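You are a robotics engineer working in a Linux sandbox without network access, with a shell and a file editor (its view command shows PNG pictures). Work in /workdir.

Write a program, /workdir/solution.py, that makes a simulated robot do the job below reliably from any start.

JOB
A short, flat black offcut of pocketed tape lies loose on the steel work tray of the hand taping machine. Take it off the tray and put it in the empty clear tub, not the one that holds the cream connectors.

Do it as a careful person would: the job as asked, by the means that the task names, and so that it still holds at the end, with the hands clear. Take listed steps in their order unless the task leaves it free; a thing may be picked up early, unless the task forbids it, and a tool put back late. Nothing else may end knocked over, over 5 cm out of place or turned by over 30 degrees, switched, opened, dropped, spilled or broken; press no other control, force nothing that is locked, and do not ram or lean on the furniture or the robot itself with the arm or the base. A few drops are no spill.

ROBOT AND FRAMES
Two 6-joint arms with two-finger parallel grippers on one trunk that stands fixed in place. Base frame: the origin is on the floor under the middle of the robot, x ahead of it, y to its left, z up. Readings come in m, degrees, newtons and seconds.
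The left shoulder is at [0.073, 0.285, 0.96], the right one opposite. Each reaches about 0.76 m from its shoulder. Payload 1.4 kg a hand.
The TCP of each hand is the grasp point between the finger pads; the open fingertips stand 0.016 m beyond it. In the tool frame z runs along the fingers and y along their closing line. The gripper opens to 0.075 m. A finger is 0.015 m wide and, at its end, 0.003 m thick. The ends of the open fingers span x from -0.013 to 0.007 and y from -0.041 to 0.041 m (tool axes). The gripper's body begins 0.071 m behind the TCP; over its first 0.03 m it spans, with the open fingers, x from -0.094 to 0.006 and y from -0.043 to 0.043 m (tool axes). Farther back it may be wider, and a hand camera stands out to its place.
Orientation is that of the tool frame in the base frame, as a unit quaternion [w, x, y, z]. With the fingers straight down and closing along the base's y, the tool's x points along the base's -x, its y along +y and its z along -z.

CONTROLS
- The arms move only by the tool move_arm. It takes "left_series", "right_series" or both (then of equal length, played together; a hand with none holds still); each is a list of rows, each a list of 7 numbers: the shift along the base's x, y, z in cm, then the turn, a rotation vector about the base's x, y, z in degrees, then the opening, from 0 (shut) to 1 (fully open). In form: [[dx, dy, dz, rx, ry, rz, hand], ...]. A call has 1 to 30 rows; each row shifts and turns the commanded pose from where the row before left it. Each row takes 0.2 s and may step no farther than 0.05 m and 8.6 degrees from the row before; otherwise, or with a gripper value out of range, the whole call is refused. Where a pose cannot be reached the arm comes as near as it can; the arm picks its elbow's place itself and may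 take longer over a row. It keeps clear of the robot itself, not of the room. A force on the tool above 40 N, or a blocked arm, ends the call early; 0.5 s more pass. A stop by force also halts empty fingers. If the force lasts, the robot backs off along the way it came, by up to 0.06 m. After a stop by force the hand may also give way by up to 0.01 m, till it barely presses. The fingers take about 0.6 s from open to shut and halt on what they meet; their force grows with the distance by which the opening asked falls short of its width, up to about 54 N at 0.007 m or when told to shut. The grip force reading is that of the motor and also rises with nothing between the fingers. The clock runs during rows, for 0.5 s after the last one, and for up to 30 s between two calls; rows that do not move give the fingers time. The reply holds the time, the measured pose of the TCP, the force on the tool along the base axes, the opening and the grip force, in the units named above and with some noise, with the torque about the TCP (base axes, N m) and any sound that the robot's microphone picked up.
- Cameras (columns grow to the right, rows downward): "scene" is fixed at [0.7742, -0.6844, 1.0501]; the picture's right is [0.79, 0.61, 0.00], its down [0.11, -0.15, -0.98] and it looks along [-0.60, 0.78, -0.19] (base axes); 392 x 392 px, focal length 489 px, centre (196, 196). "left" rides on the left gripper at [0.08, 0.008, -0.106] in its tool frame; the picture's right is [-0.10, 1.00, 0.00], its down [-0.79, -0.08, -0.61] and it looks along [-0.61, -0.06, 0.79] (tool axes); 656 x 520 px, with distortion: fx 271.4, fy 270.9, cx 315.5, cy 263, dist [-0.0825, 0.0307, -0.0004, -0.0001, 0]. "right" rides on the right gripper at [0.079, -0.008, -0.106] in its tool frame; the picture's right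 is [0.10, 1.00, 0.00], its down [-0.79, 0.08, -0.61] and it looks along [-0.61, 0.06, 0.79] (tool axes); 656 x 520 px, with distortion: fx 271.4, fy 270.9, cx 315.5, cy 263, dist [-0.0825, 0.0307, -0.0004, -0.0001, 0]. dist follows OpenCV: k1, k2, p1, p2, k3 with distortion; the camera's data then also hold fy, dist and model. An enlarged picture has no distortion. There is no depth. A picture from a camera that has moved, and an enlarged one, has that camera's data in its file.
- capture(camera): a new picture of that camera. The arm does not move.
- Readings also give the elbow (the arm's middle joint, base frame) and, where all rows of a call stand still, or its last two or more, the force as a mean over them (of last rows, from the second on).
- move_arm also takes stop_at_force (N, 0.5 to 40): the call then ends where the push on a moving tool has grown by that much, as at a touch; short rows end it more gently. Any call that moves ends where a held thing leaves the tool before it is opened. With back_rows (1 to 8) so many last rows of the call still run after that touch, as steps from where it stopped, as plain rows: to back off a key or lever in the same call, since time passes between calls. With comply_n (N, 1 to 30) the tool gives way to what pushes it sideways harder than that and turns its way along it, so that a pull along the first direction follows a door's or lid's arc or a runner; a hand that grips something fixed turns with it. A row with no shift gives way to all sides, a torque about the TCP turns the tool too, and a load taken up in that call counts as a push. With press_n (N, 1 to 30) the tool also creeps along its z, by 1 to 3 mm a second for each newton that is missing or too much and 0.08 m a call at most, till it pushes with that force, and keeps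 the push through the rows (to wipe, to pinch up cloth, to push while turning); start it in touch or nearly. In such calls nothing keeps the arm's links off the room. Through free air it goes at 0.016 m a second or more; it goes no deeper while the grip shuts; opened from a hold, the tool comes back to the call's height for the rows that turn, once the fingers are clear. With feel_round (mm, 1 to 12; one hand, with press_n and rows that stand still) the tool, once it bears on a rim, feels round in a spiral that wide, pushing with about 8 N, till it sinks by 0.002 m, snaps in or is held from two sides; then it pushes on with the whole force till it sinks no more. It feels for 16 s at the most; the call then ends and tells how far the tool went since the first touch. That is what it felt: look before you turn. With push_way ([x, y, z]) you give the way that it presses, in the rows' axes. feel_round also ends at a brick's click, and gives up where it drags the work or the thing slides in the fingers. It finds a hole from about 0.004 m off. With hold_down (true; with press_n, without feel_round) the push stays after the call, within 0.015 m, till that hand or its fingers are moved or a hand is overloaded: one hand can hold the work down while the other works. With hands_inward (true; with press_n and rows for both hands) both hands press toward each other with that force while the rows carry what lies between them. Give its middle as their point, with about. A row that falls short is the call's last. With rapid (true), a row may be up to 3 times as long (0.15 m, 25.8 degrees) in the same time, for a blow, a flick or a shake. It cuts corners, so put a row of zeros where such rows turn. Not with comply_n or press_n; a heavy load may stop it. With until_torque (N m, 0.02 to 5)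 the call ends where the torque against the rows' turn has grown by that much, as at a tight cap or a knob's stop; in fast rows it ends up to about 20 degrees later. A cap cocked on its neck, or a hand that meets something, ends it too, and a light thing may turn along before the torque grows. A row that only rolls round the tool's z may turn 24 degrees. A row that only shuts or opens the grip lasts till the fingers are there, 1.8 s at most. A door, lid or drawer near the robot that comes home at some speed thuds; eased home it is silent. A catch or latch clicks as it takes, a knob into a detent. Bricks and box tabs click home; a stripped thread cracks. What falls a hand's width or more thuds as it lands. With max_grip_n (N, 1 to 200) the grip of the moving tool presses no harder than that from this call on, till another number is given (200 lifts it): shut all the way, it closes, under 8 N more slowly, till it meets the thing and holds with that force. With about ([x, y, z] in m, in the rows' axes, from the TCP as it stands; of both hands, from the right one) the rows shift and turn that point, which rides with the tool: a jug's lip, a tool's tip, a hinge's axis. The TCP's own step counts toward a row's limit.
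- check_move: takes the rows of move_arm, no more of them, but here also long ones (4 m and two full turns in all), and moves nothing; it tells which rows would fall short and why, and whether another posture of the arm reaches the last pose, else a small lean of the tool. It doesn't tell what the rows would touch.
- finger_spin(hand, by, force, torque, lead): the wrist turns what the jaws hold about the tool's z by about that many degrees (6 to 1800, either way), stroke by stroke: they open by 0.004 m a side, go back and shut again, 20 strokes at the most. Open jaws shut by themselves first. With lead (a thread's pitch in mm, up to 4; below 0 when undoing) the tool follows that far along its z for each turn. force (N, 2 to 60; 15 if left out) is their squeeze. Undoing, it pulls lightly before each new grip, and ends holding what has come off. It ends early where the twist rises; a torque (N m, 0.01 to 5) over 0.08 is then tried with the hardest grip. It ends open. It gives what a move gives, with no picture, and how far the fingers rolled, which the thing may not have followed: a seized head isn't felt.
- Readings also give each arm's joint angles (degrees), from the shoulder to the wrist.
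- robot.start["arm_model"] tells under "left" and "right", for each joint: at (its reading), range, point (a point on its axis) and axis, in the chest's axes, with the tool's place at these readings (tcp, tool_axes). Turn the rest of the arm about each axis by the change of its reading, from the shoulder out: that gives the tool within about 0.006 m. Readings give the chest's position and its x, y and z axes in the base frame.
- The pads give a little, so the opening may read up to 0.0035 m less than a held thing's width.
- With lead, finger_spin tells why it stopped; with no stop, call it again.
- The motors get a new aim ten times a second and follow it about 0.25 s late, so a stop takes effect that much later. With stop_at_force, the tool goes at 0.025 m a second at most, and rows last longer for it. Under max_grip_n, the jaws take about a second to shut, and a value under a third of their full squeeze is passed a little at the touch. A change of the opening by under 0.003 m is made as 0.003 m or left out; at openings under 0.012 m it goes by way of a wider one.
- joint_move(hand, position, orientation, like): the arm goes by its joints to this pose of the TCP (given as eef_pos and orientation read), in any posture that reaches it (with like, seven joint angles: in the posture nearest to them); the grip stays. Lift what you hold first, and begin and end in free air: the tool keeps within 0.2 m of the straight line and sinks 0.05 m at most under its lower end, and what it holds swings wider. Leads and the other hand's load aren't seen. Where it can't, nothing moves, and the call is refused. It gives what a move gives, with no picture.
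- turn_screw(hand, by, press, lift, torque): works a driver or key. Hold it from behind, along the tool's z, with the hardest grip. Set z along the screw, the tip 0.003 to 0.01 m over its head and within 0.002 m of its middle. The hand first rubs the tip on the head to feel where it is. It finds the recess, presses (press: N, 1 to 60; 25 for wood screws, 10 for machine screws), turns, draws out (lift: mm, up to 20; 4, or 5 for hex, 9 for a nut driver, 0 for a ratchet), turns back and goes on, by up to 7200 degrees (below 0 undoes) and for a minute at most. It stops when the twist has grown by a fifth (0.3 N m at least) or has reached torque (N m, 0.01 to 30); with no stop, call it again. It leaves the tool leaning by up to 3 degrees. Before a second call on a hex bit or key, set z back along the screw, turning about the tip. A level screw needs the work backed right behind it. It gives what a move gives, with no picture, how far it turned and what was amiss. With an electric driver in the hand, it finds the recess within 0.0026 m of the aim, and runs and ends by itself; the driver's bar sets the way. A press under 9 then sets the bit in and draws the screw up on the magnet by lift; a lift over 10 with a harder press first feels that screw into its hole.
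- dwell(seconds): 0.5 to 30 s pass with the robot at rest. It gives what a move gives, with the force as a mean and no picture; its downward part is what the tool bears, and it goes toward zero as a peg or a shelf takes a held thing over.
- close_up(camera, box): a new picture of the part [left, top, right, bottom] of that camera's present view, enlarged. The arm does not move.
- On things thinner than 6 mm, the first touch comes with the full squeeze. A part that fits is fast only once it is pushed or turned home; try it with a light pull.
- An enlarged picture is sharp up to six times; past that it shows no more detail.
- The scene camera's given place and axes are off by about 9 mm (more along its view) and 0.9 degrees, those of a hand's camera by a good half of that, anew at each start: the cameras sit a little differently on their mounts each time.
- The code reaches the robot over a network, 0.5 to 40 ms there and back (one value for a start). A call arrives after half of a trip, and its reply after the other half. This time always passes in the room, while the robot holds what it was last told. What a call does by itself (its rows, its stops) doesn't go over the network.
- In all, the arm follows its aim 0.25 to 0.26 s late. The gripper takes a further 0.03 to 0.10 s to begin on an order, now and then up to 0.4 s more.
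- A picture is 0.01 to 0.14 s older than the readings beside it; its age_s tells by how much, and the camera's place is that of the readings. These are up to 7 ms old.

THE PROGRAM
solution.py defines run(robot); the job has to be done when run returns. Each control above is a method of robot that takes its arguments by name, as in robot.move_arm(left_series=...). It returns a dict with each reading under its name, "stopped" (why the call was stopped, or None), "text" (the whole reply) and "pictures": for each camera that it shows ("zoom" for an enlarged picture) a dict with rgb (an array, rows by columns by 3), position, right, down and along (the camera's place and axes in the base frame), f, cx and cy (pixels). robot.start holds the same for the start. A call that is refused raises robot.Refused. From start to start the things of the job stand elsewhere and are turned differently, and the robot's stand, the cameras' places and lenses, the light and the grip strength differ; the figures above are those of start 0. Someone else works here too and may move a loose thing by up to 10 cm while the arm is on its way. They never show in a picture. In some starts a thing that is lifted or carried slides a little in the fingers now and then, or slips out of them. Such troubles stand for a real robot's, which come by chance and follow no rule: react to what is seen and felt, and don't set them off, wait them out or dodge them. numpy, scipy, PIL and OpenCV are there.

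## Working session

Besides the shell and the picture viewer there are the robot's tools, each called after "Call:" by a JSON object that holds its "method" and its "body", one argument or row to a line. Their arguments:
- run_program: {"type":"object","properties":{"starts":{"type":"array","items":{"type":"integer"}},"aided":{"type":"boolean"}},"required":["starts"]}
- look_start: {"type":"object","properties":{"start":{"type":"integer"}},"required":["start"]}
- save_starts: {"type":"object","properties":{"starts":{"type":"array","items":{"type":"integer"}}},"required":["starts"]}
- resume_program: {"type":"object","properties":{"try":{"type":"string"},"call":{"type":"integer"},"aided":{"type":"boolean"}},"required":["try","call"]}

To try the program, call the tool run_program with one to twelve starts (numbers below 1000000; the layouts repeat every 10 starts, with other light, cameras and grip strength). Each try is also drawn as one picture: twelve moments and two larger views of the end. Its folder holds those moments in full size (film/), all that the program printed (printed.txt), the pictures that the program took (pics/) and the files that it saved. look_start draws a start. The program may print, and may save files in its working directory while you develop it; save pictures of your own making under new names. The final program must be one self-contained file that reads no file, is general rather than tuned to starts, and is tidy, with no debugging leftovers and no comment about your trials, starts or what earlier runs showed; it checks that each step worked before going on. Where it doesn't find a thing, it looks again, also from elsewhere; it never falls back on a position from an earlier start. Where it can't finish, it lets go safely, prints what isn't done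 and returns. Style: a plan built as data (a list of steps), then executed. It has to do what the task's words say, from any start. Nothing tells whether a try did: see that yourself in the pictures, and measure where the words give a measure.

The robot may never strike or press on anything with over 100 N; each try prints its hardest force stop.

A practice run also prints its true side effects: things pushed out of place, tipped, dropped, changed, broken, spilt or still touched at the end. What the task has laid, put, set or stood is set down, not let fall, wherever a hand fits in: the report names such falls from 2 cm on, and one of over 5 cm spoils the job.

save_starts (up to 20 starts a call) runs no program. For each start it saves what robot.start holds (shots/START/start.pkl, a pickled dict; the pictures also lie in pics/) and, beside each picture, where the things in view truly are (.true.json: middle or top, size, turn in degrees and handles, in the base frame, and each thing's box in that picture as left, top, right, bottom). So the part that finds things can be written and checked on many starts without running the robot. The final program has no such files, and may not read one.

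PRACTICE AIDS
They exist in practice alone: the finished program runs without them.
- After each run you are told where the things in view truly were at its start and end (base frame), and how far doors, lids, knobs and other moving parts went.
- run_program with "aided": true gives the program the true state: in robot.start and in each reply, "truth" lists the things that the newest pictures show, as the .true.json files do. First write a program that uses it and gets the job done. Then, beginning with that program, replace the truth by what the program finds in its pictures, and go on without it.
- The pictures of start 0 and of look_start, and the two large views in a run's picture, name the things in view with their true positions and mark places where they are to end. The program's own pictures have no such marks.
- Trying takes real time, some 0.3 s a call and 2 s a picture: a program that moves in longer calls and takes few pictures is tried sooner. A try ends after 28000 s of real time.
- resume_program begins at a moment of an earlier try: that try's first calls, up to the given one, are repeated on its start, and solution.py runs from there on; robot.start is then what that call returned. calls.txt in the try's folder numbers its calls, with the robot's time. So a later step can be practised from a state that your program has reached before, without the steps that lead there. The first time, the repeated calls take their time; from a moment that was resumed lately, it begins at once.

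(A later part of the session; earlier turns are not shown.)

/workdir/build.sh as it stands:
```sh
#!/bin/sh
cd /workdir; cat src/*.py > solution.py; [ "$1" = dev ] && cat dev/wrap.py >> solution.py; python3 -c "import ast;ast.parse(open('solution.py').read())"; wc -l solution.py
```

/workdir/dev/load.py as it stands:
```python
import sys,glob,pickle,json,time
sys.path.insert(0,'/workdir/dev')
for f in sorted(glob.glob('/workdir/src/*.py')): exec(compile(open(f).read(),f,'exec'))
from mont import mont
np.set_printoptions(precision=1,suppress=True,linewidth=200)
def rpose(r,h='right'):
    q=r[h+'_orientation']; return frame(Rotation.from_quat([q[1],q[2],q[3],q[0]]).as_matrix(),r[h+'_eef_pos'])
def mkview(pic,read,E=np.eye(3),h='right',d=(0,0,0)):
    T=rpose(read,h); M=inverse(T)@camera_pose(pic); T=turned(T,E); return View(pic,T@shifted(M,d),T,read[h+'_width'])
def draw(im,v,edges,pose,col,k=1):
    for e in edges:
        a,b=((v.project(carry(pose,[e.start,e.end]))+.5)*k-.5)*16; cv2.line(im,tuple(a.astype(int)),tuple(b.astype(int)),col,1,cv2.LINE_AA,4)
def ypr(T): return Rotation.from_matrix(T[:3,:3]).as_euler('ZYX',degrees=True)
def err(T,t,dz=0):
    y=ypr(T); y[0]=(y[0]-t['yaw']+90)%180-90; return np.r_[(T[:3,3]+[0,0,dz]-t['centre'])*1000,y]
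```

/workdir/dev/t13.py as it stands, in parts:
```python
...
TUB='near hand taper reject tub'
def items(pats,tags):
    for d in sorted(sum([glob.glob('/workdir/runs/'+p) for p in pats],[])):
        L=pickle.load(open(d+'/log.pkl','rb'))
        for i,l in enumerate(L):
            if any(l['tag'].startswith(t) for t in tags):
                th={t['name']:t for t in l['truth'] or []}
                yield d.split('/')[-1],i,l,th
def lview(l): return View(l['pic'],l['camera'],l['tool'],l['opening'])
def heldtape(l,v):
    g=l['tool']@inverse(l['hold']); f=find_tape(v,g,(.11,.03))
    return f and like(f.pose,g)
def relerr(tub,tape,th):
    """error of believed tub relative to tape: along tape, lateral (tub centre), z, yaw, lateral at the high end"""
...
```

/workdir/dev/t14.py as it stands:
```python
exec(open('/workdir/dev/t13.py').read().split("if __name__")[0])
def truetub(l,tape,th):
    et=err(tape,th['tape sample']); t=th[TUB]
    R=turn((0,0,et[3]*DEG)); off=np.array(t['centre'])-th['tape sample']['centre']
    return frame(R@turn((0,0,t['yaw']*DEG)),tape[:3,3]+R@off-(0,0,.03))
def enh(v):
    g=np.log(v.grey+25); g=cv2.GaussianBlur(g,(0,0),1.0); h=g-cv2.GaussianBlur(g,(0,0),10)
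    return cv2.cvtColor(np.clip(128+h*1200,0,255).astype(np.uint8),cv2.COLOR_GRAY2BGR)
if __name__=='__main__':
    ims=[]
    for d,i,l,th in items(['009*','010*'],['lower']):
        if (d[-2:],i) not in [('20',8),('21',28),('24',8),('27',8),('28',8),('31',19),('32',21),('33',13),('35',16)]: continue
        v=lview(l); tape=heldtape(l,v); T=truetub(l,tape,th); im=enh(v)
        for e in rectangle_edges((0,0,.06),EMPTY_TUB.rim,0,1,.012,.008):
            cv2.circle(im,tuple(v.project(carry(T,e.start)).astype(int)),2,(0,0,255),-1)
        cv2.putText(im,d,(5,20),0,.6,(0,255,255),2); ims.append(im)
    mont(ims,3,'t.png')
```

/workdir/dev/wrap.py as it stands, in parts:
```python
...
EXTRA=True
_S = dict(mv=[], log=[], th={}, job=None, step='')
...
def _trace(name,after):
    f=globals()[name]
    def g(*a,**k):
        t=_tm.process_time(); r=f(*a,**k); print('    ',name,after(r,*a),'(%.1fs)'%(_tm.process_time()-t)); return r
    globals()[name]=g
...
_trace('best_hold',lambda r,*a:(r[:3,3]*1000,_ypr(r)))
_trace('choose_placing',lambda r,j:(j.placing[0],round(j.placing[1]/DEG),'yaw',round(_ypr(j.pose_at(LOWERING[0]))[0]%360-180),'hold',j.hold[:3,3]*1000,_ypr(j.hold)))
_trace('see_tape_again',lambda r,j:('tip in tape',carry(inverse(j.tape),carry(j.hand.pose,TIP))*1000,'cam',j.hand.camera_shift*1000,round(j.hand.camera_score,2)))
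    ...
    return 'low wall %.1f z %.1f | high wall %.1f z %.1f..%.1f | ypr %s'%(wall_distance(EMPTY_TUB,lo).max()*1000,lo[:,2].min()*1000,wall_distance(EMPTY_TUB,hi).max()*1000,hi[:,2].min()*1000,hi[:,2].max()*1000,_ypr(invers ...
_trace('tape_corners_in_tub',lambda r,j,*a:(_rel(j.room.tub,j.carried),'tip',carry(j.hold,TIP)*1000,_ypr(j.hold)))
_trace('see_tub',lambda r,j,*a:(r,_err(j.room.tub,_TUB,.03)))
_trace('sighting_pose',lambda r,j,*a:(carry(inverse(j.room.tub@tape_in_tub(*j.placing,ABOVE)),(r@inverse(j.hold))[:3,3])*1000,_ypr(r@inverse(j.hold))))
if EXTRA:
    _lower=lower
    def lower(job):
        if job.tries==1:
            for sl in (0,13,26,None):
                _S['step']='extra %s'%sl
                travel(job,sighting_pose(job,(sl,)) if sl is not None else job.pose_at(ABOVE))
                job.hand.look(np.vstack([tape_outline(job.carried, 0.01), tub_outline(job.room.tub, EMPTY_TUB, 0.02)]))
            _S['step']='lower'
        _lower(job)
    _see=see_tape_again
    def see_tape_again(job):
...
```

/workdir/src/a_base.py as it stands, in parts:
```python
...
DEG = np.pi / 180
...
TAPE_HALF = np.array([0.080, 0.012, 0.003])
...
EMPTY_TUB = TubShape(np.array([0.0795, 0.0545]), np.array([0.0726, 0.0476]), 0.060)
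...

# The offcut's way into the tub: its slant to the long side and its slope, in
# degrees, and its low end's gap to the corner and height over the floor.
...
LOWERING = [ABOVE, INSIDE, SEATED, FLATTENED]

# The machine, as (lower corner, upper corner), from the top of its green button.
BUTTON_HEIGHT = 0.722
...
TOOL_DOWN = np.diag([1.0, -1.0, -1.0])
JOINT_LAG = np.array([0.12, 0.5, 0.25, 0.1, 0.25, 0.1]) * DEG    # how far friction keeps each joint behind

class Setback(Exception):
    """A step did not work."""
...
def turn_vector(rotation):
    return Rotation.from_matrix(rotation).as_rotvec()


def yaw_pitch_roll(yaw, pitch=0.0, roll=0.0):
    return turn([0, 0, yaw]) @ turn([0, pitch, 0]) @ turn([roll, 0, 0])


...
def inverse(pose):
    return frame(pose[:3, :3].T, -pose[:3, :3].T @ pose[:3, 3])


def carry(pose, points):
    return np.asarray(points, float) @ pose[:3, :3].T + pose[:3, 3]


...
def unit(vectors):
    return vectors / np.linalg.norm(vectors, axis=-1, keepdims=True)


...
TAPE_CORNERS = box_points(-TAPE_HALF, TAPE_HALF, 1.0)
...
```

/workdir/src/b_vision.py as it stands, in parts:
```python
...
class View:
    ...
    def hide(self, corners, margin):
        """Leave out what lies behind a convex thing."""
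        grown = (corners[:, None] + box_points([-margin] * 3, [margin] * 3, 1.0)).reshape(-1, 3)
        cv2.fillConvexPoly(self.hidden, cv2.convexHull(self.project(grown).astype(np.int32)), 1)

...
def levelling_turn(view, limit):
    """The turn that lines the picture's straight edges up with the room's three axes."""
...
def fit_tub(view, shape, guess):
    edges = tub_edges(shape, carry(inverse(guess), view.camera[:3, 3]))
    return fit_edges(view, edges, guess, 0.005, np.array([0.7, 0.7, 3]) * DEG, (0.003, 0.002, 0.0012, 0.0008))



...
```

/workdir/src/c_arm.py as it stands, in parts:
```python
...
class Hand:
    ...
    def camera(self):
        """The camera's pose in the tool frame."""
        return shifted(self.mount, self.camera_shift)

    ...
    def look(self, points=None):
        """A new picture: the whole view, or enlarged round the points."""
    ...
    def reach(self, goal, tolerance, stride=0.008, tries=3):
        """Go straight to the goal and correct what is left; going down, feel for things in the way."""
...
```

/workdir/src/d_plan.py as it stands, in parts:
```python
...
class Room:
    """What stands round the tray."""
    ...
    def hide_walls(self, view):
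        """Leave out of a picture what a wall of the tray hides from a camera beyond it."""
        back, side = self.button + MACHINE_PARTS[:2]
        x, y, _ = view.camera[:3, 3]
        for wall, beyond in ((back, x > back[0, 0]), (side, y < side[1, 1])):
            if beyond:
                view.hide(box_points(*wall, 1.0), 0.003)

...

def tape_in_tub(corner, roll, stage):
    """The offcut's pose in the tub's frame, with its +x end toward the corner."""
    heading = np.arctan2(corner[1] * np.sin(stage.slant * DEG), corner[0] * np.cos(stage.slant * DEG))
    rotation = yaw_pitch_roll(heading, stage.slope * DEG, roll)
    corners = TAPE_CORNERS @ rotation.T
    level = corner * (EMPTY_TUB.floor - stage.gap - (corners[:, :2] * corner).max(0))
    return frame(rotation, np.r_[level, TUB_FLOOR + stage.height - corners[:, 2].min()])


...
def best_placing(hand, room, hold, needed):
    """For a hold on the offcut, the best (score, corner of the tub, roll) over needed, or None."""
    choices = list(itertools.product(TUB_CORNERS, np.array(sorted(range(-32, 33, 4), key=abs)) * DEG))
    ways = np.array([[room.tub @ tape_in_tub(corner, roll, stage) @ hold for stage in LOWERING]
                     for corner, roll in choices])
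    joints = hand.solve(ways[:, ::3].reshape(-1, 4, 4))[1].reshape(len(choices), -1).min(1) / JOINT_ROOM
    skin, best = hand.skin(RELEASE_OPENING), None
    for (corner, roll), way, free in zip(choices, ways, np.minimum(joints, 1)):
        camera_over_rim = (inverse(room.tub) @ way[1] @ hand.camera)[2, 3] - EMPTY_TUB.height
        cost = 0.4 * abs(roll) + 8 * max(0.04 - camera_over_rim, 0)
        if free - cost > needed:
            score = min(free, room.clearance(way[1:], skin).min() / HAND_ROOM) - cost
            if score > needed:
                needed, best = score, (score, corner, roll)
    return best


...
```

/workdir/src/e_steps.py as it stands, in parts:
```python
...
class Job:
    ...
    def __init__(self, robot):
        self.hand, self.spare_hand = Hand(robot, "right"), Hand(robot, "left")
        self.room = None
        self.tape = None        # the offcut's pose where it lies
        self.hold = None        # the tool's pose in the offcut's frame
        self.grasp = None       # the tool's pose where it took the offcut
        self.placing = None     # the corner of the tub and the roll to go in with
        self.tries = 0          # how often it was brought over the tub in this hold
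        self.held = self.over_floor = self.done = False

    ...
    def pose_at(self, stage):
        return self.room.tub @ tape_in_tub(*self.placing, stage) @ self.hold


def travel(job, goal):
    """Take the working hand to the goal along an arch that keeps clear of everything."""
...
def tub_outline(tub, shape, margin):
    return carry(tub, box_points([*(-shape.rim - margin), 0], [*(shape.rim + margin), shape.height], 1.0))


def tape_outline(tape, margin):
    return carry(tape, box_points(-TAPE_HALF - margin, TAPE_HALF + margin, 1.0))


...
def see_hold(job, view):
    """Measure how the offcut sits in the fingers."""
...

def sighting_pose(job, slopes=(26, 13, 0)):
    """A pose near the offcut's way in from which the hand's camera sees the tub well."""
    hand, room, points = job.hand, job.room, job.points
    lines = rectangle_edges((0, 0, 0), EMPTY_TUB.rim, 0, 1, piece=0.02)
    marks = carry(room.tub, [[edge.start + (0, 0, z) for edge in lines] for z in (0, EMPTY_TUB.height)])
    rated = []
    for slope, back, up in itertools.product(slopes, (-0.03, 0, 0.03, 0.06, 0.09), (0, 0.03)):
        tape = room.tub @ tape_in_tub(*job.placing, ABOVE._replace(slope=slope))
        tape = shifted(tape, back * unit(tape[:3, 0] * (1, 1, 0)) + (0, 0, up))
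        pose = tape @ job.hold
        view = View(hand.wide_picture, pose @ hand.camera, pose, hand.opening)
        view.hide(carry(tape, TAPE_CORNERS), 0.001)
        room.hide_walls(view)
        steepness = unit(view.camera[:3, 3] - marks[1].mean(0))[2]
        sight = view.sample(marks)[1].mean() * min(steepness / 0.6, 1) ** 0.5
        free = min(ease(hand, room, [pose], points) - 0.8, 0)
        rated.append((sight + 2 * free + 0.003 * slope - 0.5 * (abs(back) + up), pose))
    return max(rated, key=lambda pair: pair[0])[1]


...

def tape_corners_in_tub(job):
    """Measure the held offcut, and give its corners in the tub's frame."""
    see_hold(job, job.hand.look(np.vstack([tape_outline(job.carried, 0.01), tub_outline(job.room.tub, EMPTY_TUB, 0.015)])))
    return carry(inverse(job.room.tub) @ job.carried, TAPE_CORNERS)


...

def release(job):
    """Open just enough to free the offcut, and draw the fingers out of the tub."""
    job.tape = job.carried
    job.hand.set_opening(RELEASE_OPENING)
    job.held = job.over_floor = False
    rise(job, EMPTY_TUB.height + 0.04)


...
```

View /workdir/t.png

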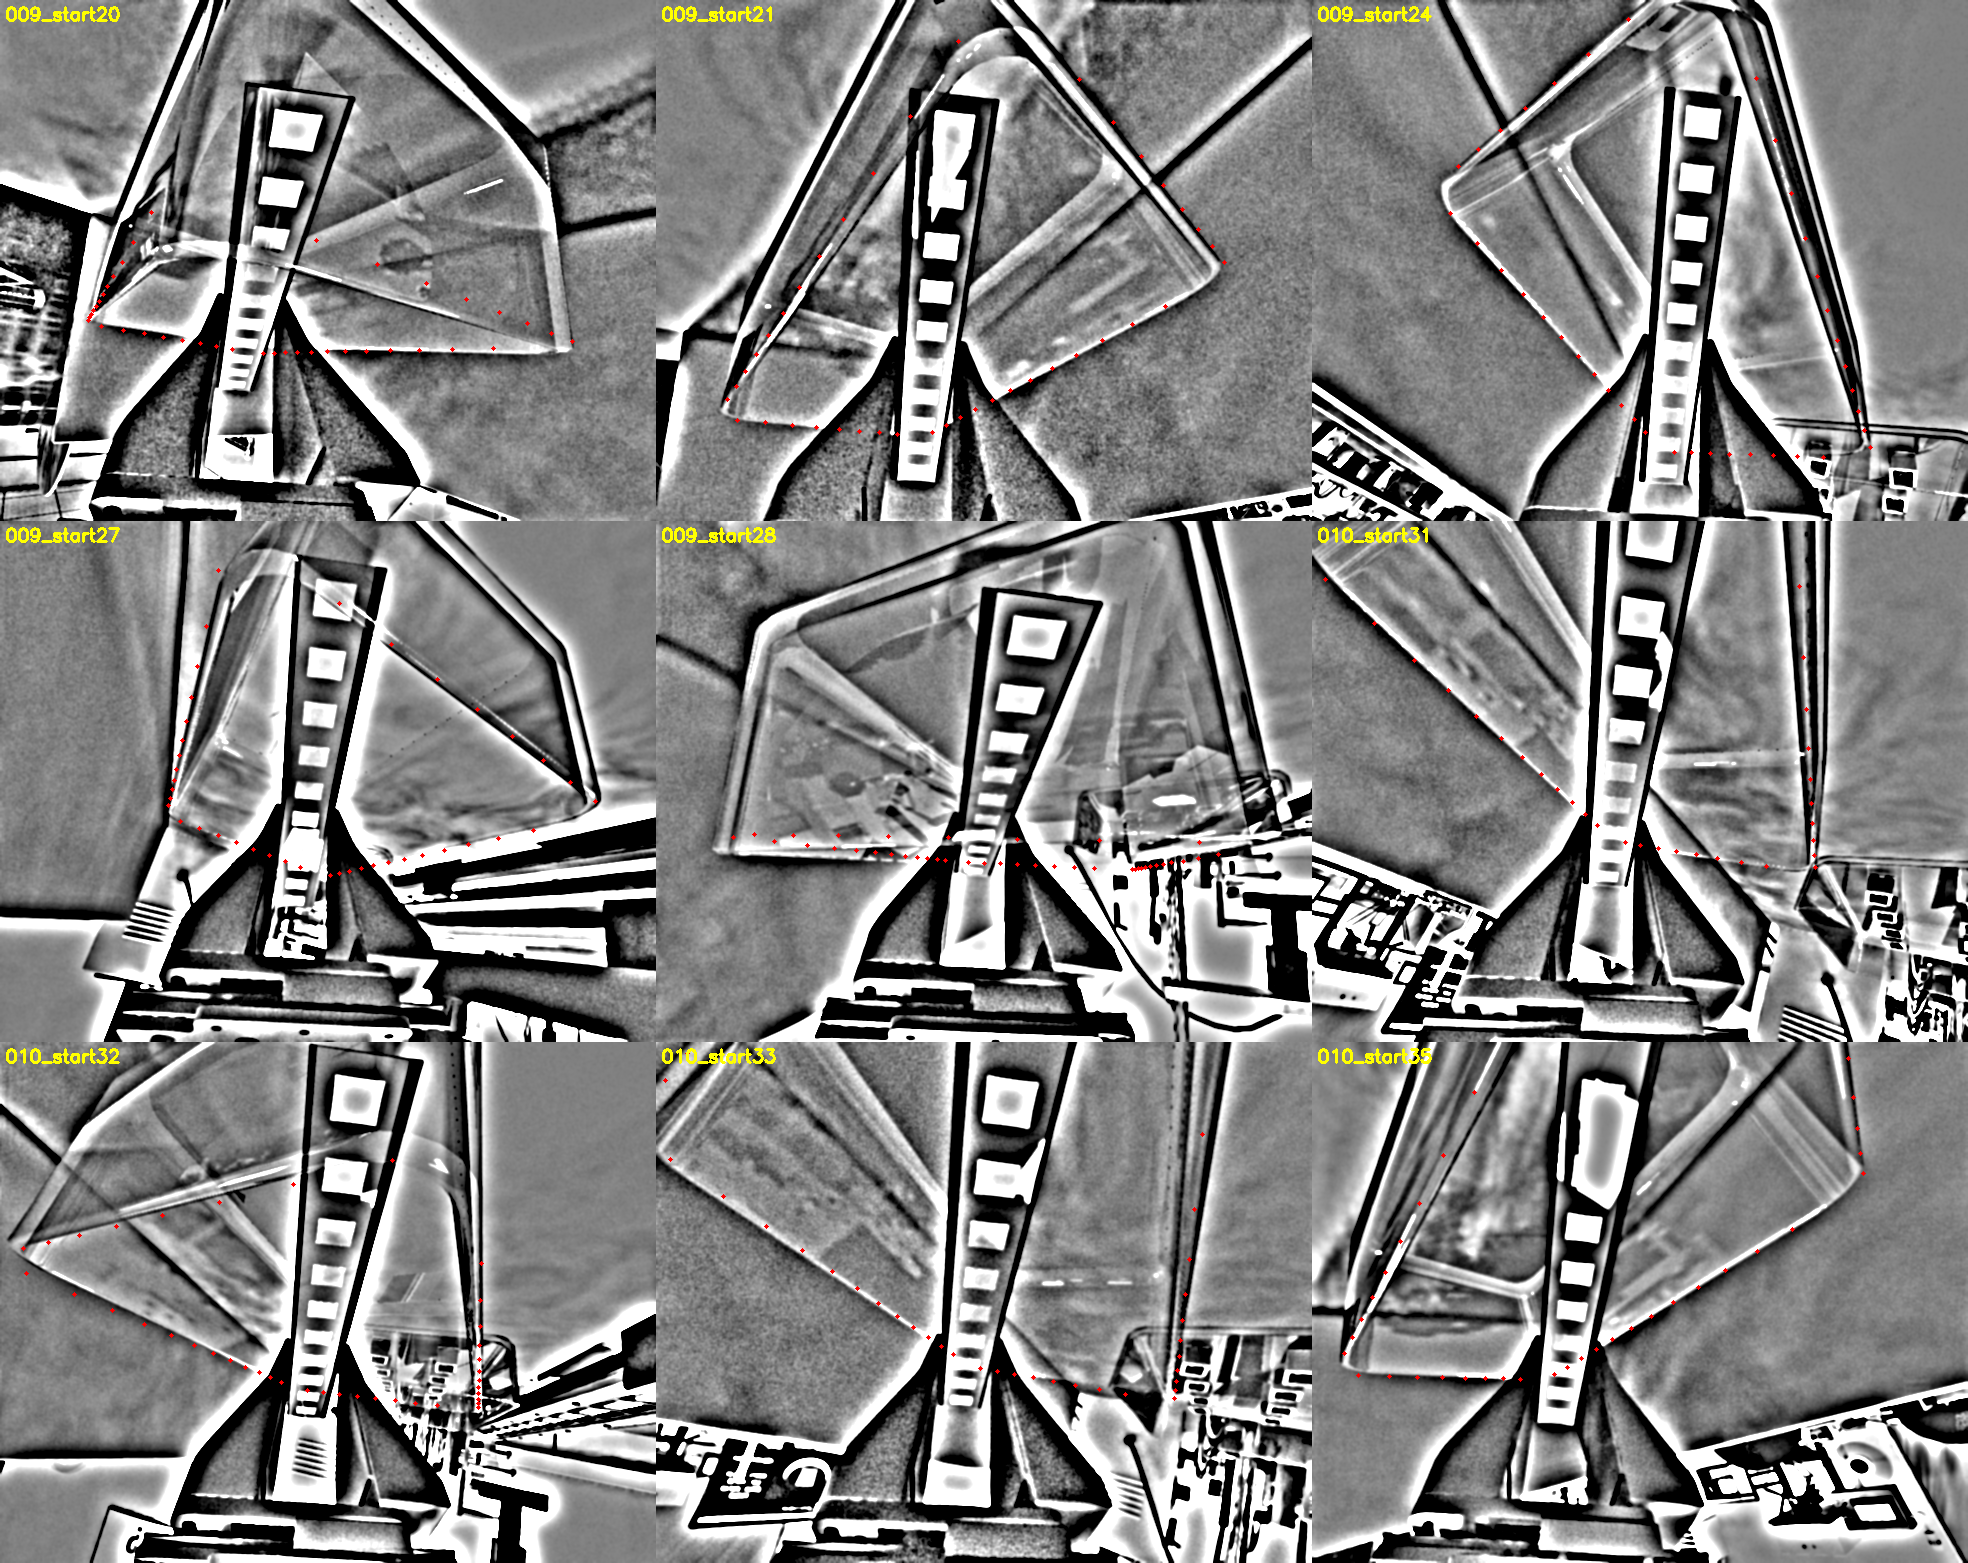

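```bash
cd /workdir && cat > dev/t15.py <<'E'
exec(open('/workdir/dev/t14.py').read().split("if __name__")[0])
import os
def dataset():
    if os.path.exists('/workdir/dev/sight.pkl'): return pickle.load(open('/workdir/dev/sight.pkl','rb'))
    D=[]
    for d,i,l,th in items(['009*','01*'],['carry','extra','lower']):
        if TUB not in th or 'tape sample' not in th or l['box'] is None: continue
        v=lview(l); tape=heldtape(l,v)
        if tape is None: continue
        D.append((d,i,l,th,tape))
    pickle.dump(D,open('/workdir/dev/sight.pkl','wb')); return D
def prep(l,tape):
    v=lview(l); v.hide(carry(tape,TAPE_CORNERS),.001); Room(l['button']).hide_walls(v); return v
if __name__=='__main__':
    for d,i,l,th,tape in dataset():
        if l['tag'].startswith('lower'): continue
        v=prep(l,tape); T=truetub(l,tape,th)
        f=fit_tub(v,EMPTY_TUB,T)
        eye=carry(inverse(T),v.camera[:3,3])*1000
        print(d,i,l['tag'][:9],relerr(f.pose,tape,th),'%.2f %.2f'%(f.score,f.seen),'tilt',ypr(f.pose)[1:],'eye',eye,'roll %.0f'%ypr(tape)[2],'tape err',err(tape,th['tape sample'])[:4])
E
python3 dev/t15.py
```

```text
Traceback (most recent call last):
  File "/workdir/dev/t15.py", line 1, in <module>
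    exec(open('/workdir/dev/t14.py').read().split("if __name__")[0])
    ~~~~^^^^^^^^^^^^^^^^^^^^^^^^^^^^^^^^^^^^^^^^^^^^^^^^^^^^^^^^^^^^
  File "<string>", line 1
    exec(open('/workdir/dev/t13.py').read().split("
                                                  ^
SyntaxError: unterminated string literal (detected at line 1)
```

```bash
cd /workdir && python3 - <<'E'
a=open('dev/t13.py').read().split("if __name__")[0]
b=open('dev/t14.py').read().split('\n',1)[1].split("if __name__")[0]
c=open('dev/t15.py').read().split('\n',1)[1]
open('dev/lib2.py','w').write(a+b+c.split("if __name__")[0])
open('dev/t15.py','w').write("exec(open('/workdir/dev/lib2.py').read())\nif __name__"+c.split("if __name__")[1])
E
python3 dev/t15.py
```

```text
010_start31 14 carry it  [-0.6  1.  -0.8 -0.5  1.7] 0.52 0.46 tilt [ 0. -0.] eye [ 71.4 -66.1 190.9] roll 20 tape err [ 2.4  3.6  0.8 -0.7]
010_start31 15 extra 0 [-1.2  0.7 -0.3 -0.5  1.6] 0.37 0.60 tilt [-0.2  0.1] eye [ 72.5 -75.2 187.7] roll 20 tape err [ 2.   1.6  0.5 -1. ]
010_start31 16 extra 13 [-2.3  1.6 -1.5 -0.   1.7] 0.52 0.53 tilt [ 0.1 -0.1] eye [ 77.1 -67.1 188.6] roll 20 tape err [ 2.4  3.3  1.3 -1.3]
010_start31 17 extra 26 [-1.6  1.8 -0.5 -0.3  2.3] 0.45 0.57 tilt [ 0.1 -0.2] eye [ 95.9 -82.5 177.4] roll 19 tape err [ 3.3  4.2  1.9 -1.2]
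010_start31 18 extra Non [-2.6  1.8 -1.8 -0.3  2.3] 0.56 0.38 tilt [ 0.1 -0.1] eye [ 67.3 -67.9 186.8] roll 19 tape err [ 3.8  3.7  2.1 -1.4]
010_start31 21 carry it  [-0.3  0.8  0.2  0.7 -0.3] 0.60 0.47 tilt [-0.  -0.3] eye [ 66.9 -63.  189.5] roll 20 tape err [ 2.5  3.   1.1 -1.2]
010_start31 24 carry it  [-1.4  2.   0.2  0.5  1.2] 0.57 0.31 tilt [ 0.  -0.1] eye [ 51.8 -63.8 185.4] roll 24 tape err [ 2.6  3.9  1.7 -1.2]
010_start31 33 carry it  [-0.8  1.6 -0.4 -0.7  2.7] 0.44 0.51 tilt [0.  0.1] eye [ 60.8 -74.7 195.3] roll 23 tape err [ 3.   2.1  2.3 -0.8]
010_start31 34 extra 0 [-1.3  1.6 -1.  -0.9  3.1] 0.52 0.52 tilt [-0.1 -0.3] eye [ 48.6 -91.2 199.2] roll 24 tape err [ 2.7  0.4  1.3 -0.3]
010_start31 35 extra 13 [-1.9  1.4 -1.6 -0.5  2.2] 0.33 0.60 tilt [-0.1 -0.2] eye [ 61.9 -80.9 202.7] roll 23 tape err [ 3.2  0.3  1.9 -0.8]
010_start31 36 extra 26 [-1.8  1.8 -1.2 -0.   1.8] 0.40 0.53 tilt [ 0. -0.] eye [ 66.2 -74.  211. ] roll 25 tape err [ 3.4  2.7  0.5 -0.7]
010_start31 37 extra Non [-2.1  2.2 -1.2 -0.7  3.4] 0.47 0.51 tilt [ 0.  -0.2] eye [ 59.5 -83.7 187.9] roll 23 tape err [ 3.1  2.3  2.  -0.5]
010_start31 40 carry it  [-1.2  1.  -0.5 -0.4  1.6] 0.35 0.45 tilt [-0.  -0.2] eye [ 44.8 -77.3 211.6] roll 25 tape err [ 3.1  2.8  0.9 -0.9]
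010_start31 43 carry it  [-1.1  1.8  0.1 -0.5  2.6] 0.44 0.45 tilt [-0.  -0.2] eye [ 38.5 -72.5 212.2] roll 24 tape err [ 2.8  3.2  0.7 -0.5]
010_start31 54 carry it  [-2.3  2.1 -1.4 -0.2  2.5] 0.54 0.42 tilt [ 0.1 -0.1] eye [ 63.8 -67.5 190.6] roll 20 tape err [ 3.5  3.1  1.6 -0.4]
010_start31 55 extra 0 [-1.  -0.1  0.5 -0.2  0.3] 0.61 0.57 tilt [-0.1 -0.4] eye [ 40.2 -62.1 236.2] roll 20 tape err [2.8 1.5 0.5 0.2]
010_start31 56 extra 13 [-0.3 -0.2  1.  -0.2  0.2] 0.58 0.47 tilt [-0.1 -0.3] eye [ 35.9 -57.8 205.9] roll 20 tape err [ 3.1  2.2  0.3 -0.5]
010_start31 57 extra 26 [-1.5  1.8 -1.3  0.4  1.2] 0.46 0.49 tilt [ 0.1 -0.1] eye [ 63.6 -71.2 190.2] roll 19 tape err [ 3.3  3.5  1.4 -1.3]
010_start31 58 extra Non [-1.4  1.9  0.2  0.   1.8] 0.48 0.46 tilt [ 0. -0.] eye [ 62.4 -72.9 198.1] roll 20 tape err [ 3.1  3.4  0.8 -1.3]
010_start32 16 carry it  [-0.2 -2.4  0.5 -0.7 -1.2] 0.40 0.63 tilt [-0.1  0.1] eye [-136.4   70.1  181. ] roll 8 tape err [-0.3 10.2  7.2 -0.6]
010_start32 17 extra 0 [ 0.2 -1.5  0.9 -0.9 -0.1] 0.35 0.52 tilt [ 0.1 -0. ] eye [-149.4   78.3  186.4] roll 8 tape err [-2.  12.3  5.4 -0.1]
010_start32 18 extra 13 [ 0.1 -3.2  1.4 -1.1 -1.5] 0.45 0.66 tilt [ 0.  -0.2] eye [-136.6   77.5  170.1] roll 7 tape err [-0.3  9.7  8.1 -0.8]
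010_start32 19 extra 26 [-0.5 -3.1 -0.1 -0.9 -1.6] 0.39 0.61 tilt [-0.   0.1] eye [-128.2   69.9  161.2] roll 8 tape err [-1.   9.2 11.4 -1.2]
010_start32 20 extra Non [-1.2 -2.8 -0.7 -0.3 -2.3] 0.47 0.47 tilt [-0.1  0.2] eye [-104.9   54.7  167.1] roll 8 tape err [-3.9 12.3 11.2 -0.1]
010_start33 8 carry it  [-1.7  2.6 -1.   0.2  2.3] 0.45 0.62 tilt [-0.1  0. ] eye [118.2 -66.  170.3] roll 14 tape err [ 3.9  2.8  1.  -0.5]
010_start33 9 extra 0 [-0.1  0.6  1.1 -0.9  2. ] 0.37 0.52 tilt [-0.1  0. ] eye [126.1 -77.1 183.3] roll 17 tape err [ 2.6  4.5  0.9 -0.1]
010_start33 10 extra 13 [-1.1  2.4 -1.4  0.3  1.9] 0.45 0.65 tilt [-0.1 -0.1] eye [116.6 -77.3 171.3] roll 17 tape err [ 4.4  2.9  1.6 -0.3]
010_start33 11 extra 26 [-1.6  4.9 -0.4 -0.4  5.5] 0.52 0.62 tilt [-0.4 -0. ] eye [ 158.4 -101.9  170. ] roll 16 tape err [ 4.3  2.1  0.9 -0.1]
010_start33 12 extra Non [ 1.9  3.9 -0.6 -0.1  4.1] 0.47 0.29 tilt [-0.1 -0. ] eye [ 82.5 -56.  172.4] roll 17 tape err [3.1 4.8 1.7 0.5]
010_start33 15 carry it  [-0.8  2.  -1.   0.9  0.7] 0.34 0.63 tilt [-0.2  0.1] eye [104.6 -70.7 183.3] roll 16 tape err [ 4.2  2.4  1.3 -0.7]
010_start33 16 carry it  [-0.9  2.8 -3.1 -0.9  4.2] 0.33 0.61 tilt [0.  0.2] eye [122.3 -77.2 167.4] roll 33 tape err [ 3.9  1.   2.4 -1. ]
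010_start33 17 carry it  [-1.4  2.3 -1.8  1.2  0.3] 0.47 0.63 tilt [-0.   0.1] eye [111.6 -72.  179.9] roll 17 tape err [ 3.6  4.2  0.1 -0.4]
010_start33 20 carry it  [-0.3  3.  -1.8  0.8  1.7] 0.41 0.58 tilt [-0.2  0. ] eye [ 97.3 -65.4 184.3] roll 17 tape err [ 3.4  2.7  1.4 -0.4]
010_start33 43 carry it  [-1.4  4.  -1.3  0.4  3.4] 0.50 0.67 tilt [-0.4 -0. ] eye [139.6 -82.3 181. ] roll 11 tape err [ 4.   2.5  0.3 -0.4]
010_start33 44 extra 0 [-0.4 -0.9  2.6 -0.1 -0.9] 0.56 0.55 tilt [ 0.2 -0.6] eye [ 95.8 -61.6 189.4] roll 12 tape err [ 2.9  1.9  0.2 -0.2]
010_start33 45 extra 13 [ 0.7  0.6 -0.4  0.2  0.3] 0.50 0.62 tilt [-0.5 -0.1] eye [ 93.3 -56.8 184.6] roll 13 tape err [ 3.3  2.2  0.8 -0.2]
010_start33 46 extra 26 [-1.6  3.9 -1.2  0.3  3.4] 0.48 0.63 tilt [-0.4 -0. ] eye [137.7 -83.  179.6] roll 12 tape err [ 3.7  2.3 -0.  -0.3]
010_start33 47 extra Non [ 3.7  3.4  0.6 -0.   3.4] 0.47 0.40 tilt [-0.1 -0.1] eye [ 87.8 -53.6 180.8] roll 13 tape err [3.  4.5 0.2 0. ]
010_start33 50 carry it  [-1.6  3.2 -1.9  0.2  2.8] 0.37 0.67 tilt [-0.3 -0.1] eye [122.6 -73.4 186.1] roll 13 tape err [ 4.4  1.8  0.8 -0.3]
010_start35 11 carry it  [-0.5 -2.4 -1.6 -1.7  0.2] 0.48 0.55 tilt [ 0.2 -0.4] eye [-102.1  -97.2  188.1] roll -19 tape err [0.8 3.3 6.2 0.9]
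010_start35 12 extra 0 [-0.5 -2.5 -1.2  0.2 -2.8] 0.50 0.54 tilt [ 0.  -0.2] eye [-47.7 -65.3 184.3] roll -20 tape err [1.  1.5 7.6 0.2]
010_start35 13 extra 13 [-1.  -2.4 -1.5 -1.5 -0. ] 0.50 0.58 tilt [ 0.1 -0.4] eye [-88.7 -92.5 185.8] roll -20 tape err [-0.7  5.7  5.3  1. ]
010_start35 14 extra 26 [-1.2 -2.3 -2.2 -1.7  0.3] 0.48 0.58 tilt [ 0.1 -0.4] eye [-108.1 -101.4  184.2] roll -20 tape err [-1.6  6.5  4.2  1. ]
010_start35 15 extra Non [ 1.1 -2.6  0.5 -0.2 -2.3] 0.56 0.45 tilt [ 0.  -0.1] eye [-61.7 -78.  176.3] roll -19 tape err [0.4 2.  5.2 1.1]
010_start38 15 carry it  [ 1.6  0.8  3.2 -0.4  1.4] 0.53 0.61 tilt [ 0.2 -0.1] eye [155.5 -69.5 149.6] roll 0 tape err [ 6.8  0.7 -2.1  0.6]
010_start38 16 extra 0 [-0.4  0.9  1.6 -0.3  1.4] 0.51 0.53 tilt [ 0.  -0.2] eye [171.3 -68.  164. ] roll 0 tape err [ 4.7  1.2 -3.   0.9]
010_start38 17 extra 13 [-0.1  0.6  2.3  0.2  0.2] 0.54 0.59 tilt [ 0.2 -0.3] eye [159.4 -65.  142.6] roll -1 tape err [ 6.2  0.2 -0.9  0.4]
010_start38 18 extra 26 [ 2.5  1.3  3.3  1.5 -1. ] 0.57 0.58 tilt [ 0.3 -0.1] eye [142.3 -58.7 136.5] roll -0 tape err [ 7.2  0.2 -0.9  1.3]
010_start38 19 extra Non [-1.3  3.5 -0.2 -1.   5.1] 0.49 0.43 tilt [-0.2 -0.1] eye [115.5 -45.7 140. ] roll 0 tape err [ 5.6  2.7 -1.   2.4]
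```

```bash
cd /workdir && cat > dev/t16.py <<'E'
exec(open('/workdir/dev/lib2.py').read())
for d,i,l,th,tape in dataset():
    if d.endswith('31') and i>30: continue
    v=lview(l); v.hide(carry(tape,TAPE_CORNERS),.001); T=truetub(l,tape,th)
    v.hide(tub_outline(T,EMPTY_TUB,.002),.001)
    try: E=levelling_turn(v,3*DEG)
    except Exception as e: print(d,i,'x'); continue
    w=turn_vector(E)/DEG; a=unit(tape[:3,0]*(1,1,0)); n=np.cross((0,0,1),a)
    tilt=np.arccos(tape[2,2])/DEG; t2=np.arccos((E@tape[:3,:3])[2,2])/DEG
    print(d,i,l['tag'][:9],'about a,n,z',np.array([w@a,w@n,w[2]]),'yaw err %.1f'%err(tape,th['tape sample'])[3],'roll %.0f'%ypr(tape)[2],'tilt %.1f -> %.1f true %d'%(tilt,t2,th['tape sample'].get('tilt',0)))
E
python3 dev/t16.py
```

```text
009_start20 8 lower one about a,n,z [-0.2  3.4  0.7] yaw err 0.2 roll 4 tilt 26.3 -> 29.6 true 29
009_start21 28 lower one about a,n,z [0.1 1.  0.3] yaw err -0.5 roll -12 tilt 28.9 -> 29.8 true 29
009_start22 12 lower one about a,n,z [ 0.6 -0.2 -0.7] yaw err -0.4 roll -4 tilt 26.2 -> 26.0 true 25
009_start24 8 lower one about a,n,z [-2.2 -0.3 -0.9] yaw err 0.7 roll 20 tilt 31.7 -> 30.1 true 31
009_start25 16 lower one about a,n,z [-0.8  0.  -0.5] yaw err 0.8 roll -4 tilt 26.1 -> 26.3 true 26
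009_start25 29 lower one about a,n,z [ 11.5 -11.7  -5.2] yaw err -0.4 roll 4 tilt 21.6 -> 18.5 true 38
009_start25 39 lower one about a,n,z [-0.4 -0.3 -0.7] yaw err 1.3 roll -9 tilt 27.7 -> 27.6 true 27
009_start27 8 lower one about a,n,z [-1.3  0.6  0.1] yaw err 0.0 roll 12 tilt 28.1 -> 28.1 true 28
009_start28 8 lower one about a,n,z [-3.5  0.1 -0.6] yaw err 0.8 roll -0 tilt 21.5 -> 21.8 true 21
009_start28 20 lower one about a,n,z [-4.1  2.5 -6.7] yaw err 2.0 roll 5 tilt 26.6 -> 28.4 true 26
010_start31 14 carry it  about a,n,z [-0.1 -2.5 -2.5] yaw err -0.7 roll 20 tilt 23.3 -> 22.0 true 22
010_start31 15 extra 0 about a,n,z [-2.2 -2.9 -0.1] yaw err -1.0 roll 20 tilt 20.1 -> 17.9 true 20
010_start31 16 extra 13 about a,n,z [-0.1 -2.7 -2.6] yaw err -1.3 roll 20 tilt 23.1 -> 21.9 true 23
010_start31 17 extra 26 about a,n,z [-0.2 -1.7 -2.6] yaw err -1.2 roll 19 tilt 30.6 -> 29.3 true 30
010_start31 18 extra Non about a,n,z [-0.5 -1.5  1.5] yaw err -1.4 roll 19 tilt 32.2 -> 30.7 true 31
010_start31 19 lower about a,n,z [-0.7 -1.1 -2.6] yaw err -1.5 roll 20 tilt 32.2 -> 30.9 true 31
010_start31 21 carry it  about a,n,z [ 0.  -2.6 -2.5] yaw err -1.2 roll 20 tilt 23.7 -> 22.4 true 23
010_start31 22 lower one about a,n,z [-1.6 -2.   0.5] yaw err -0.8 roll 20 tilt 32.1 -> 29.5 true 31
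010_start31 24 carry it  about a,n,z [-0.5 -1.3  1.8] yaw err -1.2 roll 24 tilt 34.9 -> 33.6 true 34
010_start32 16 carry it  about a,n,z [ 1.3 -0.7  0.1] yaw err -0.6 roll 8 tilt 14.1 -> 14.4 true 14
010_start32 17 extra 0 about a,n,z [ 1.1 -0.5 -0.1] yaw err -0.1 roll 8 tilt 8.2 -> 9.3 true 9
010_start32 18 extra 13 about a,n,z [ 0.9 -0.9  0.1] yaw err -0.8 roll 7 tilt 13.8 -> 13.5 true 13
010_start32 19 extra 26 about a,n,z [ 1.2 -0.8  0.1] yaw err -1.2 roll 8 tilt 26.7 -> 26.4 true 26
010_start32 20 extra Non about a,n,z [ 1.5 -0.8 -0.3] yaw err -0.1 roll 8 tilt 28.1 -> 27.8 true 27
010_start32 21 lower about a,n,z [ 1.3 -0.9 -0.5] yaw err -0.8 roll 7 tilt 26.4 -> 26.0 true 26
010_start33 8 carry it  about a,n,z [-2.5 -1.  -1.7] yaw err -0.5 roll 14 tilt 18.3 -> 15.8 true 17
010_start33 9 extra 0 about a,n,z [-3.3 -0.5 -0.6] yaw err -0.1 roll 17 tilt 17.4 -> 14.1 true 15
010_start33 10 extra 13 about a,n,z [-1.3 -0.5 -2.7] yaw err -0.3 roll 17 tilt 20.4 -> 19.0 true 19
010_start33 11 extra 26 about a,n,z [-1.9  0.2  1.1] yaw err -0.1 roll 16 tilt 30.4 -> 29.6 true 29
010_start33 12 extra Non about a,n,z [-1.9  0.2  1.5] yaw err 0.5 roll 17 tilt 31.4 -> 30.5 true 30
010_start33 13 lower about a,n,z [-2.2  0.2 -2.1] yaw err 0.2 roll 16 tilt 29.9 -> 28.9 true 29
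010_start33 15 carry it  about a,n,z [-0.8 -1.  -3.2] yaw err -0.7 roll 16 tilt 20.6 -> 19.4 true 20
010_start33 16 carry it  about a,n,z [-2.2  0.  -1. ] yaw err -1.0 roll 33 tilt 41.0 -> 39.2 true 40
010_start33 17 carry it  about a,n,z [-1.8 -0.5 -2.2] yaw err -0.4 roll 17 tilt 22.2 -> 20.5 true 21
010_start33 18 lower one about a,n,z [-1.8 -0.1 -3.1] yaw err 0.1 roll 16 tilt 30.6 -> 29.6 true 30
010_start33 20 carry it  about a,n,z [-3.6 -0.9  0.1] yaw err -0.4 roll 17 tilt 21.5 -> 18.1 true 20
010_start33 21 lower one about a,n,z [-2.  -0.1  2. ] yaw err -0.5 roll 16 tilt 30.0 -> 28.9 true 29
010_start33 43 carry it  about a,n,z [-3.9 -1.5  1.1] yaw err -0.4 roll 11 tilt 27.6 -> 24.8 true 27
010_start33 44 extra 0 about a,n,z [-2.9 -1.8  0.1] yaw err -0.2 roll 12 tilt 12.4 -> 9.5 true 11
010_start33 45 extra 13 about a,n,z [ 0.6  0.6 -4. ] yaw err -0.2 roll 13 tilt 17.8 -> 18.7 true 17
010_start33 46 extra 26 about a,n,z [-2. -0.  1.] yaw err -0.3 roll 12 tilt 28.7 -> 27.8 true 28
010_start33 47 extra Non about a,n,z [-1.1 -0.3 -2.9] yaw err 0.0 roll 13 tilt 29.3 -> 28.6 true 29
010_start33 48 lower about a,n,z [-2.2  0.3 -2.3] yaw err 0.4 roll 13 tilt 28.5 -> 27.8 true 28
010_start33 50 carry it  about a,n,z [-1.9 -0.1  0.9] yaw err -0.3 roll 13 tilt 28.5 -> 27.6 true 28
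010_start33 51 lower one about a,n,z [-2.   0.2 -2.6] yaw err -0.2 roll 13 tilt 30.1 -> 29.4 true 30
010_start35 11 carry it  about a,n,z [ 0.4 -0.1 -0.3] yaw err 0.9 roll -19 tilt 21.9 -> 21.5 true 22
010_start35 12 extra 0 about a,n,z [ 0.7  0.1 -1.3] yaw err 0.2 roll -20 tilt 20.1 -> 19.4 true 20
010_start35 13 extra 13 about a,n,z [ 0.2 -0.2 -0.8] yaw err 1.0 roll -20 tilt 23.1 -> 22.9 true 23
010_start35 14 extra 26 about a,n,z [-0.1  0.4 -0.9] yaw err 1.0 roll -20 tilt 31.5 -> 31.9 true 32
010_start35 15 extra Non about a,n,z [ 0.4 -0.2 -0.2] yaw err 1.1 roll -19 tilt 31.5 -> 31.2 true 32
010_start35 16 lower about a,n,z [ 1.5 -0.8 -3.9] yaw err 0.3 roll -20 tilt 32.3 -> 30.8 true 32
010_start38 15 carry it  about a,n,z [-2.4 -0.9 -2.2] yaw err 0.6 roll 0 tilt 12.0 -> 11.3 true 11
010_start38 16 extra 0 about a,n,z [-1.4 -1.5 -4.1] yaw err 0.9 roll 0 tilt 1.0 -> 1.1 true 1
010_start38 17 extra 13 about a,n,z [-1.3 -1.1 -5. ] yaw err 0.4 roll -1 tilt 11.5 -> 10.6 true 10
010_start38 18 extra 26 about a,n,z [-2.8 -0.5 -0.8] yaw err 1.3 roll -0 tilt 25.7 -> 25.4 true 25
010_start38 19 extra Non about a,n,z [-2.9 -0.2 -0.9] yaw err 2.4 roll 0 tilt 26.3 -> 26.2 true 25
010_start38 20 lower about a,n,z [-3.2 -0.3 -1.9] yaw err 2.3 roll -1 tilt 25.3 -> 25.2 true 24
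```

```bash
cd /workdir && rm -rf src_v2 && cp -r src src_v2 && python3 - <<'E'
import re
def sub(f,a,b):
    s=open(f).read(); assert s.count(a)==1,(f,a,s.count(a)); open(f,'w').write(s.replace(a,b))
A='src/a_base.py'; D='src/d_plan.py'; S='src/e_steps.py'; C='src/c_arm.py'
s=open(A).read()
i=s.index("# The offcut's way into the tub"); j=s.index("# The machine, as")
s=s[:i]+'''# The offcut slides into the tub along a straight line that ends just beyond a corner, so that
# its low end bears on both walls when its high end passes the rim.
SLANT = 27.5 * DEG    # to the tub's long side
SLOPE = 16 * DEG
Stage = namedtuple("Stage", "gap height")    # of the low end, to the corner and over the floor
ABOVE = Stage(0.009, 0.075)
INSIDE = Stage(0.003, 0.040)
SEATING = [Stage(-0.0005, 0.024), Stage(-0.003, 0.012), Stage(-0.0045, 0.002), Stage(-0.0045, -0.005)]
SEATED = Stage(0.0, -0.005)
MOST_SEATINGS = 3     # each one nudges the tub

'''+s[j:]
s=s.replace("[0.12, 0.5, 0.25, 0.1, 0.25, 0.1]","[0.15, 0.65, 0.28, 0.12, 0.28, 0.12]")
open(A,'w').write(s)
sub(D,'''def tape_in_tub(corner, roll, stage):
    """The offcut's pose in the tub's frame, with its +x end toward the corner."""
    heading = np.arctan2(corner[1] * np.sin(stage.slant * DEG), corner[0] * np.cos(stage.slant * DEG))
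    rotation = yaw_pitch_roll(heading, stage.slope * DEG, roll)''','''def tape_in_tub(corner, roll, stage, slope=SLOPE):
    """The offcut's pose in the tub's frame, with its +x end toward the corner."""
    rotation = yaw_pitch_roll(np.arctan2(corner[1] * np.sin(SLANT), corner[0] * np.cos(SLANT)), slope, roll)''')
sub(D,"@ hold for stage in LOWERING]","@ hold for stage in (ABOVE, INSIDE, SEATED)]")
sub(D,"ways[:, ::3]","ways[:, ::2]")
sub(D,"8 * max(0.04 - camera_over_rim, 0)","8 * max(0.07 - camera_over_rim, 0)")
sub(S,"def sighting_pose(job, slopes=(26, 13, 0)):","def sighting_pose(job):")
sub(S,"itertools.product(slopes, (-0.03","itertools.product((SLOPE, 0), (-0.03")
sub(S,"ABOVE._replace(slope=slope))","ABOVE, slope)")
sub(S,"0.003 * slope","0.15 * slope")
s=open(S).read()
i=s.index("def tape_corners_in_tub"); j=s.index("def release")
s=s[:i]+'''def look_into_tub(job):
    """A picture of the tub and the held offcut; the hold is measured in it."""
    view = job.hand.look(np.vstack([tape_outline(job.carried, 0.01), tub_outline(job.room.tub, EMPTY_TUB, 0.015)]))
    see_hold(job, view)
    return view


def end_heights(tub, tape):
    """How high the middles of the offcut's two ends lie over the tub's foot, the lower one first."""
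    return np.sort(carry(inverse(tub) @ tape, np.outer((-1, 1), TAPE_HALF * (1, 0, 0)))[:, 2])


def lower(job):
    """Take the low end down inside the tub."""
    hand = job.hand
    travel(job, job.pose_at(ABOVE))
    if np.linalg.norm((hand.pose - job.pose_at(ABOVE))[:2, 3]) > 0.005:
        hand.reach(job.pose_at(ABOVE), 0.005, tries=2)
    hand.reach(job.pose_at(INSIDE), 0.006)
    look_into_tub(job)
    if end_heights(job.room.tub, job.carried)[0] > EMPTY_TUB.height:
        raise Setback("the offcut's low end did not go into the tub")
    job.over_floor = True


def seat(job):
    """Slide the low end down into the corner till the other end is under the rim."""
    job.seatings += 1
    for stage in SEATING:
        job.hand.reach(job.pose_at(stage), 0.003, stride=0.005, tries=1)
    look_into_tub(job)
    low, high = end_heights(job.room.tub, job.carried)
    if low > 0.025 or (high > EMPTY_TUB.height - 0.001 and job.seatings < MOST_SEATINGS):
        raise Setback("the offcut did not go under the rim")


'''+s[j:]
s=s.replace("        self.held = self.over_floor","        self.seatings = 0       # how often it was slid into a corner\n        self.held = self.over_floor")
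open(S,'w').write(s)
W='dev/wrap.py'
sub(W,"job.pose_at(LOWERING[0])" if 0 else "j.pose_at(LOWERING[0])","j.pose_at(ABOVE)")
sub(W,"_trace('tape_corners_in_tub'","_trace('look_into_tub'")
s=open(W).read()
i=s.index("if EXTRA:"); j=s.index("    _see=see_tape_again")
s=s[:i]+'''if EXTRA:
    _lower=lower
    def lower(job):
        _S['step']='extra wide'; job.hand.look()
        _S['step']='extra above'
        travel(job,job.pose_at(ABOVE)); look_into_tub(job)
        _S['step']='lower'
        _lower(job)
'''+s[j:]
open(W,'w').write(s)
E
cat dev/t4.py; ./build.sh dev
```

```text
exec(open('/workdir/dev/load.py').read())
class R: pass
def things(i):
    th={}
    for c in ['scene','right','left']:
        for t in json.load(open(f'shots/{i}/pics/000_{c}.true.json'))['things']: th.setdefault(t['name'],t)
    return th
def tp(t,z=None):
    c=list(t['centre']); c[2]=z or c[2]; return frame(turn([0,0,t['yaw']*DEG]),c)
if __name__=='__main__':
  for i in range(10):
    r=R(); r.start=pickle.load(open(f'shots/{i}/start.pkl','rb')); th=things(i)
    for side in ('right',):
        h=Hand(r,side); room=Room(np.array(th['near hand taper feed button']['handles'][0])); room.tub=tp(th['near hand taper reject tub'],.736); room.connector_tub=tp(th['connector feed tub'],.736)
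        tape=tp(th['tape sample']); t0=time.time()
        try: H=best_hold(h,room,tape)
        except Setback as e: print(i,side,e); continue
        g=tape@H; t1=time.time()
        tt=like(tape,g); hold=inverse(tt)@g; sc,corner,roll=best_placing(h,room,hold,-1)
        way=[room.tub@tape_in_tub(corner,roll,s)@hold for s in LOWERING]
        print(i,'%.1fs'%(t1-t0),'off %.0f'%(carry(hold,TIP)[0]*1000),'p',ypr(hold)[1].round(),'gyaw',(ypr(g)[0]%360-180).round(),'place %.2f'%sc,'yaw',(ypr(way[-1])[0]%360-180).round(),'roll %.0f'%(roll/DEG),'slack',(h.solve([g]+way)[1]/DEG).round(),'clear',(room.clearance([g],h.skin(PICK_OPENING))*1000).round(),(room.clearance(way,h.skin(RELEASE_OPENING))*1000).round(),'cam %.0f'%(((way[1]@h.camera)[2,3]-.796)*1000))
1271 solution.py
```

```bash
cd /workdir && sed -i 's/in LOWERING/in (ABOVE,INSIDE,SEATED)/' dev/t4.py && python3 dev/t4.py
```

```text
0 0.7s off 0 p 6.0 gyaw 107.0 place 0.92 yaw -56.0 roll 8 slack [24. 18. 21. 23.] clear [11.] [50. 33. 14.] cam 92
1 3.1s off -40 p 11.0 gyaw 103.0 place 0.62 yaw 59.0 roll 20 slack [25. 10. 15. 17.] clear [16.] [26. 31. 11.] cam 92
2 2.4s off -40 p 11.0 gyaw -64.0 place 0.45 yaw -56.0 roll -24 slack [22. 10. 13. 15.] clear [27.] [19. 24.  9.] cam 85
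3 2.0s off -30 p 21.0 gyaw 59.0 place 0.82 yaw 63.0 roll 8 slack [23. 11. 15. 17.] clear [22.] [31. 29. 13.] cam 68
4 1.6s off -30 p 6.0 gyaw -90.0 place 0.84 yaw 78.0 roll 16 slack [ 7.  9. 14. 17.] clear [17.] [49. 32. 14.] cam 100
5 2.1s off -40 p 16.0 gyaw 75.0 place 0.87 yaw 57.0 roll 16 slack [23. 13. 17. 19.] clear [9.] [18. 23. 14.] cam 81
6 1.5s off -20 p 11.0 gyaw 117.0 place 0.92 yaw 74.0 roll 8 slack [26. 11. 15. 18.] clear [14.] [54. 31. 14.] cam 87
7 1.5s off -20 p 16.0 gyaw -62.0 place 0.97 yaw 61.0 roll 4 slack [18. 16. 20. 22.] clear [21.] [33. 30. 14.] cam 76
8 2.1s off -0 p 16.0 gyaw -77.0 place 0.35 yaw 122.0 roll 24 slack [13.  9. 11. 12.] clear [12.] [41. 24.  7.] cam 69
9 0.5s off 0 p 6.0 gyaw -72.0 place 0.97 yaw 100.0 roll 4 slack [13. 12. 15. 16.] clear [16.] [50. 33. 16.] cam 92
```

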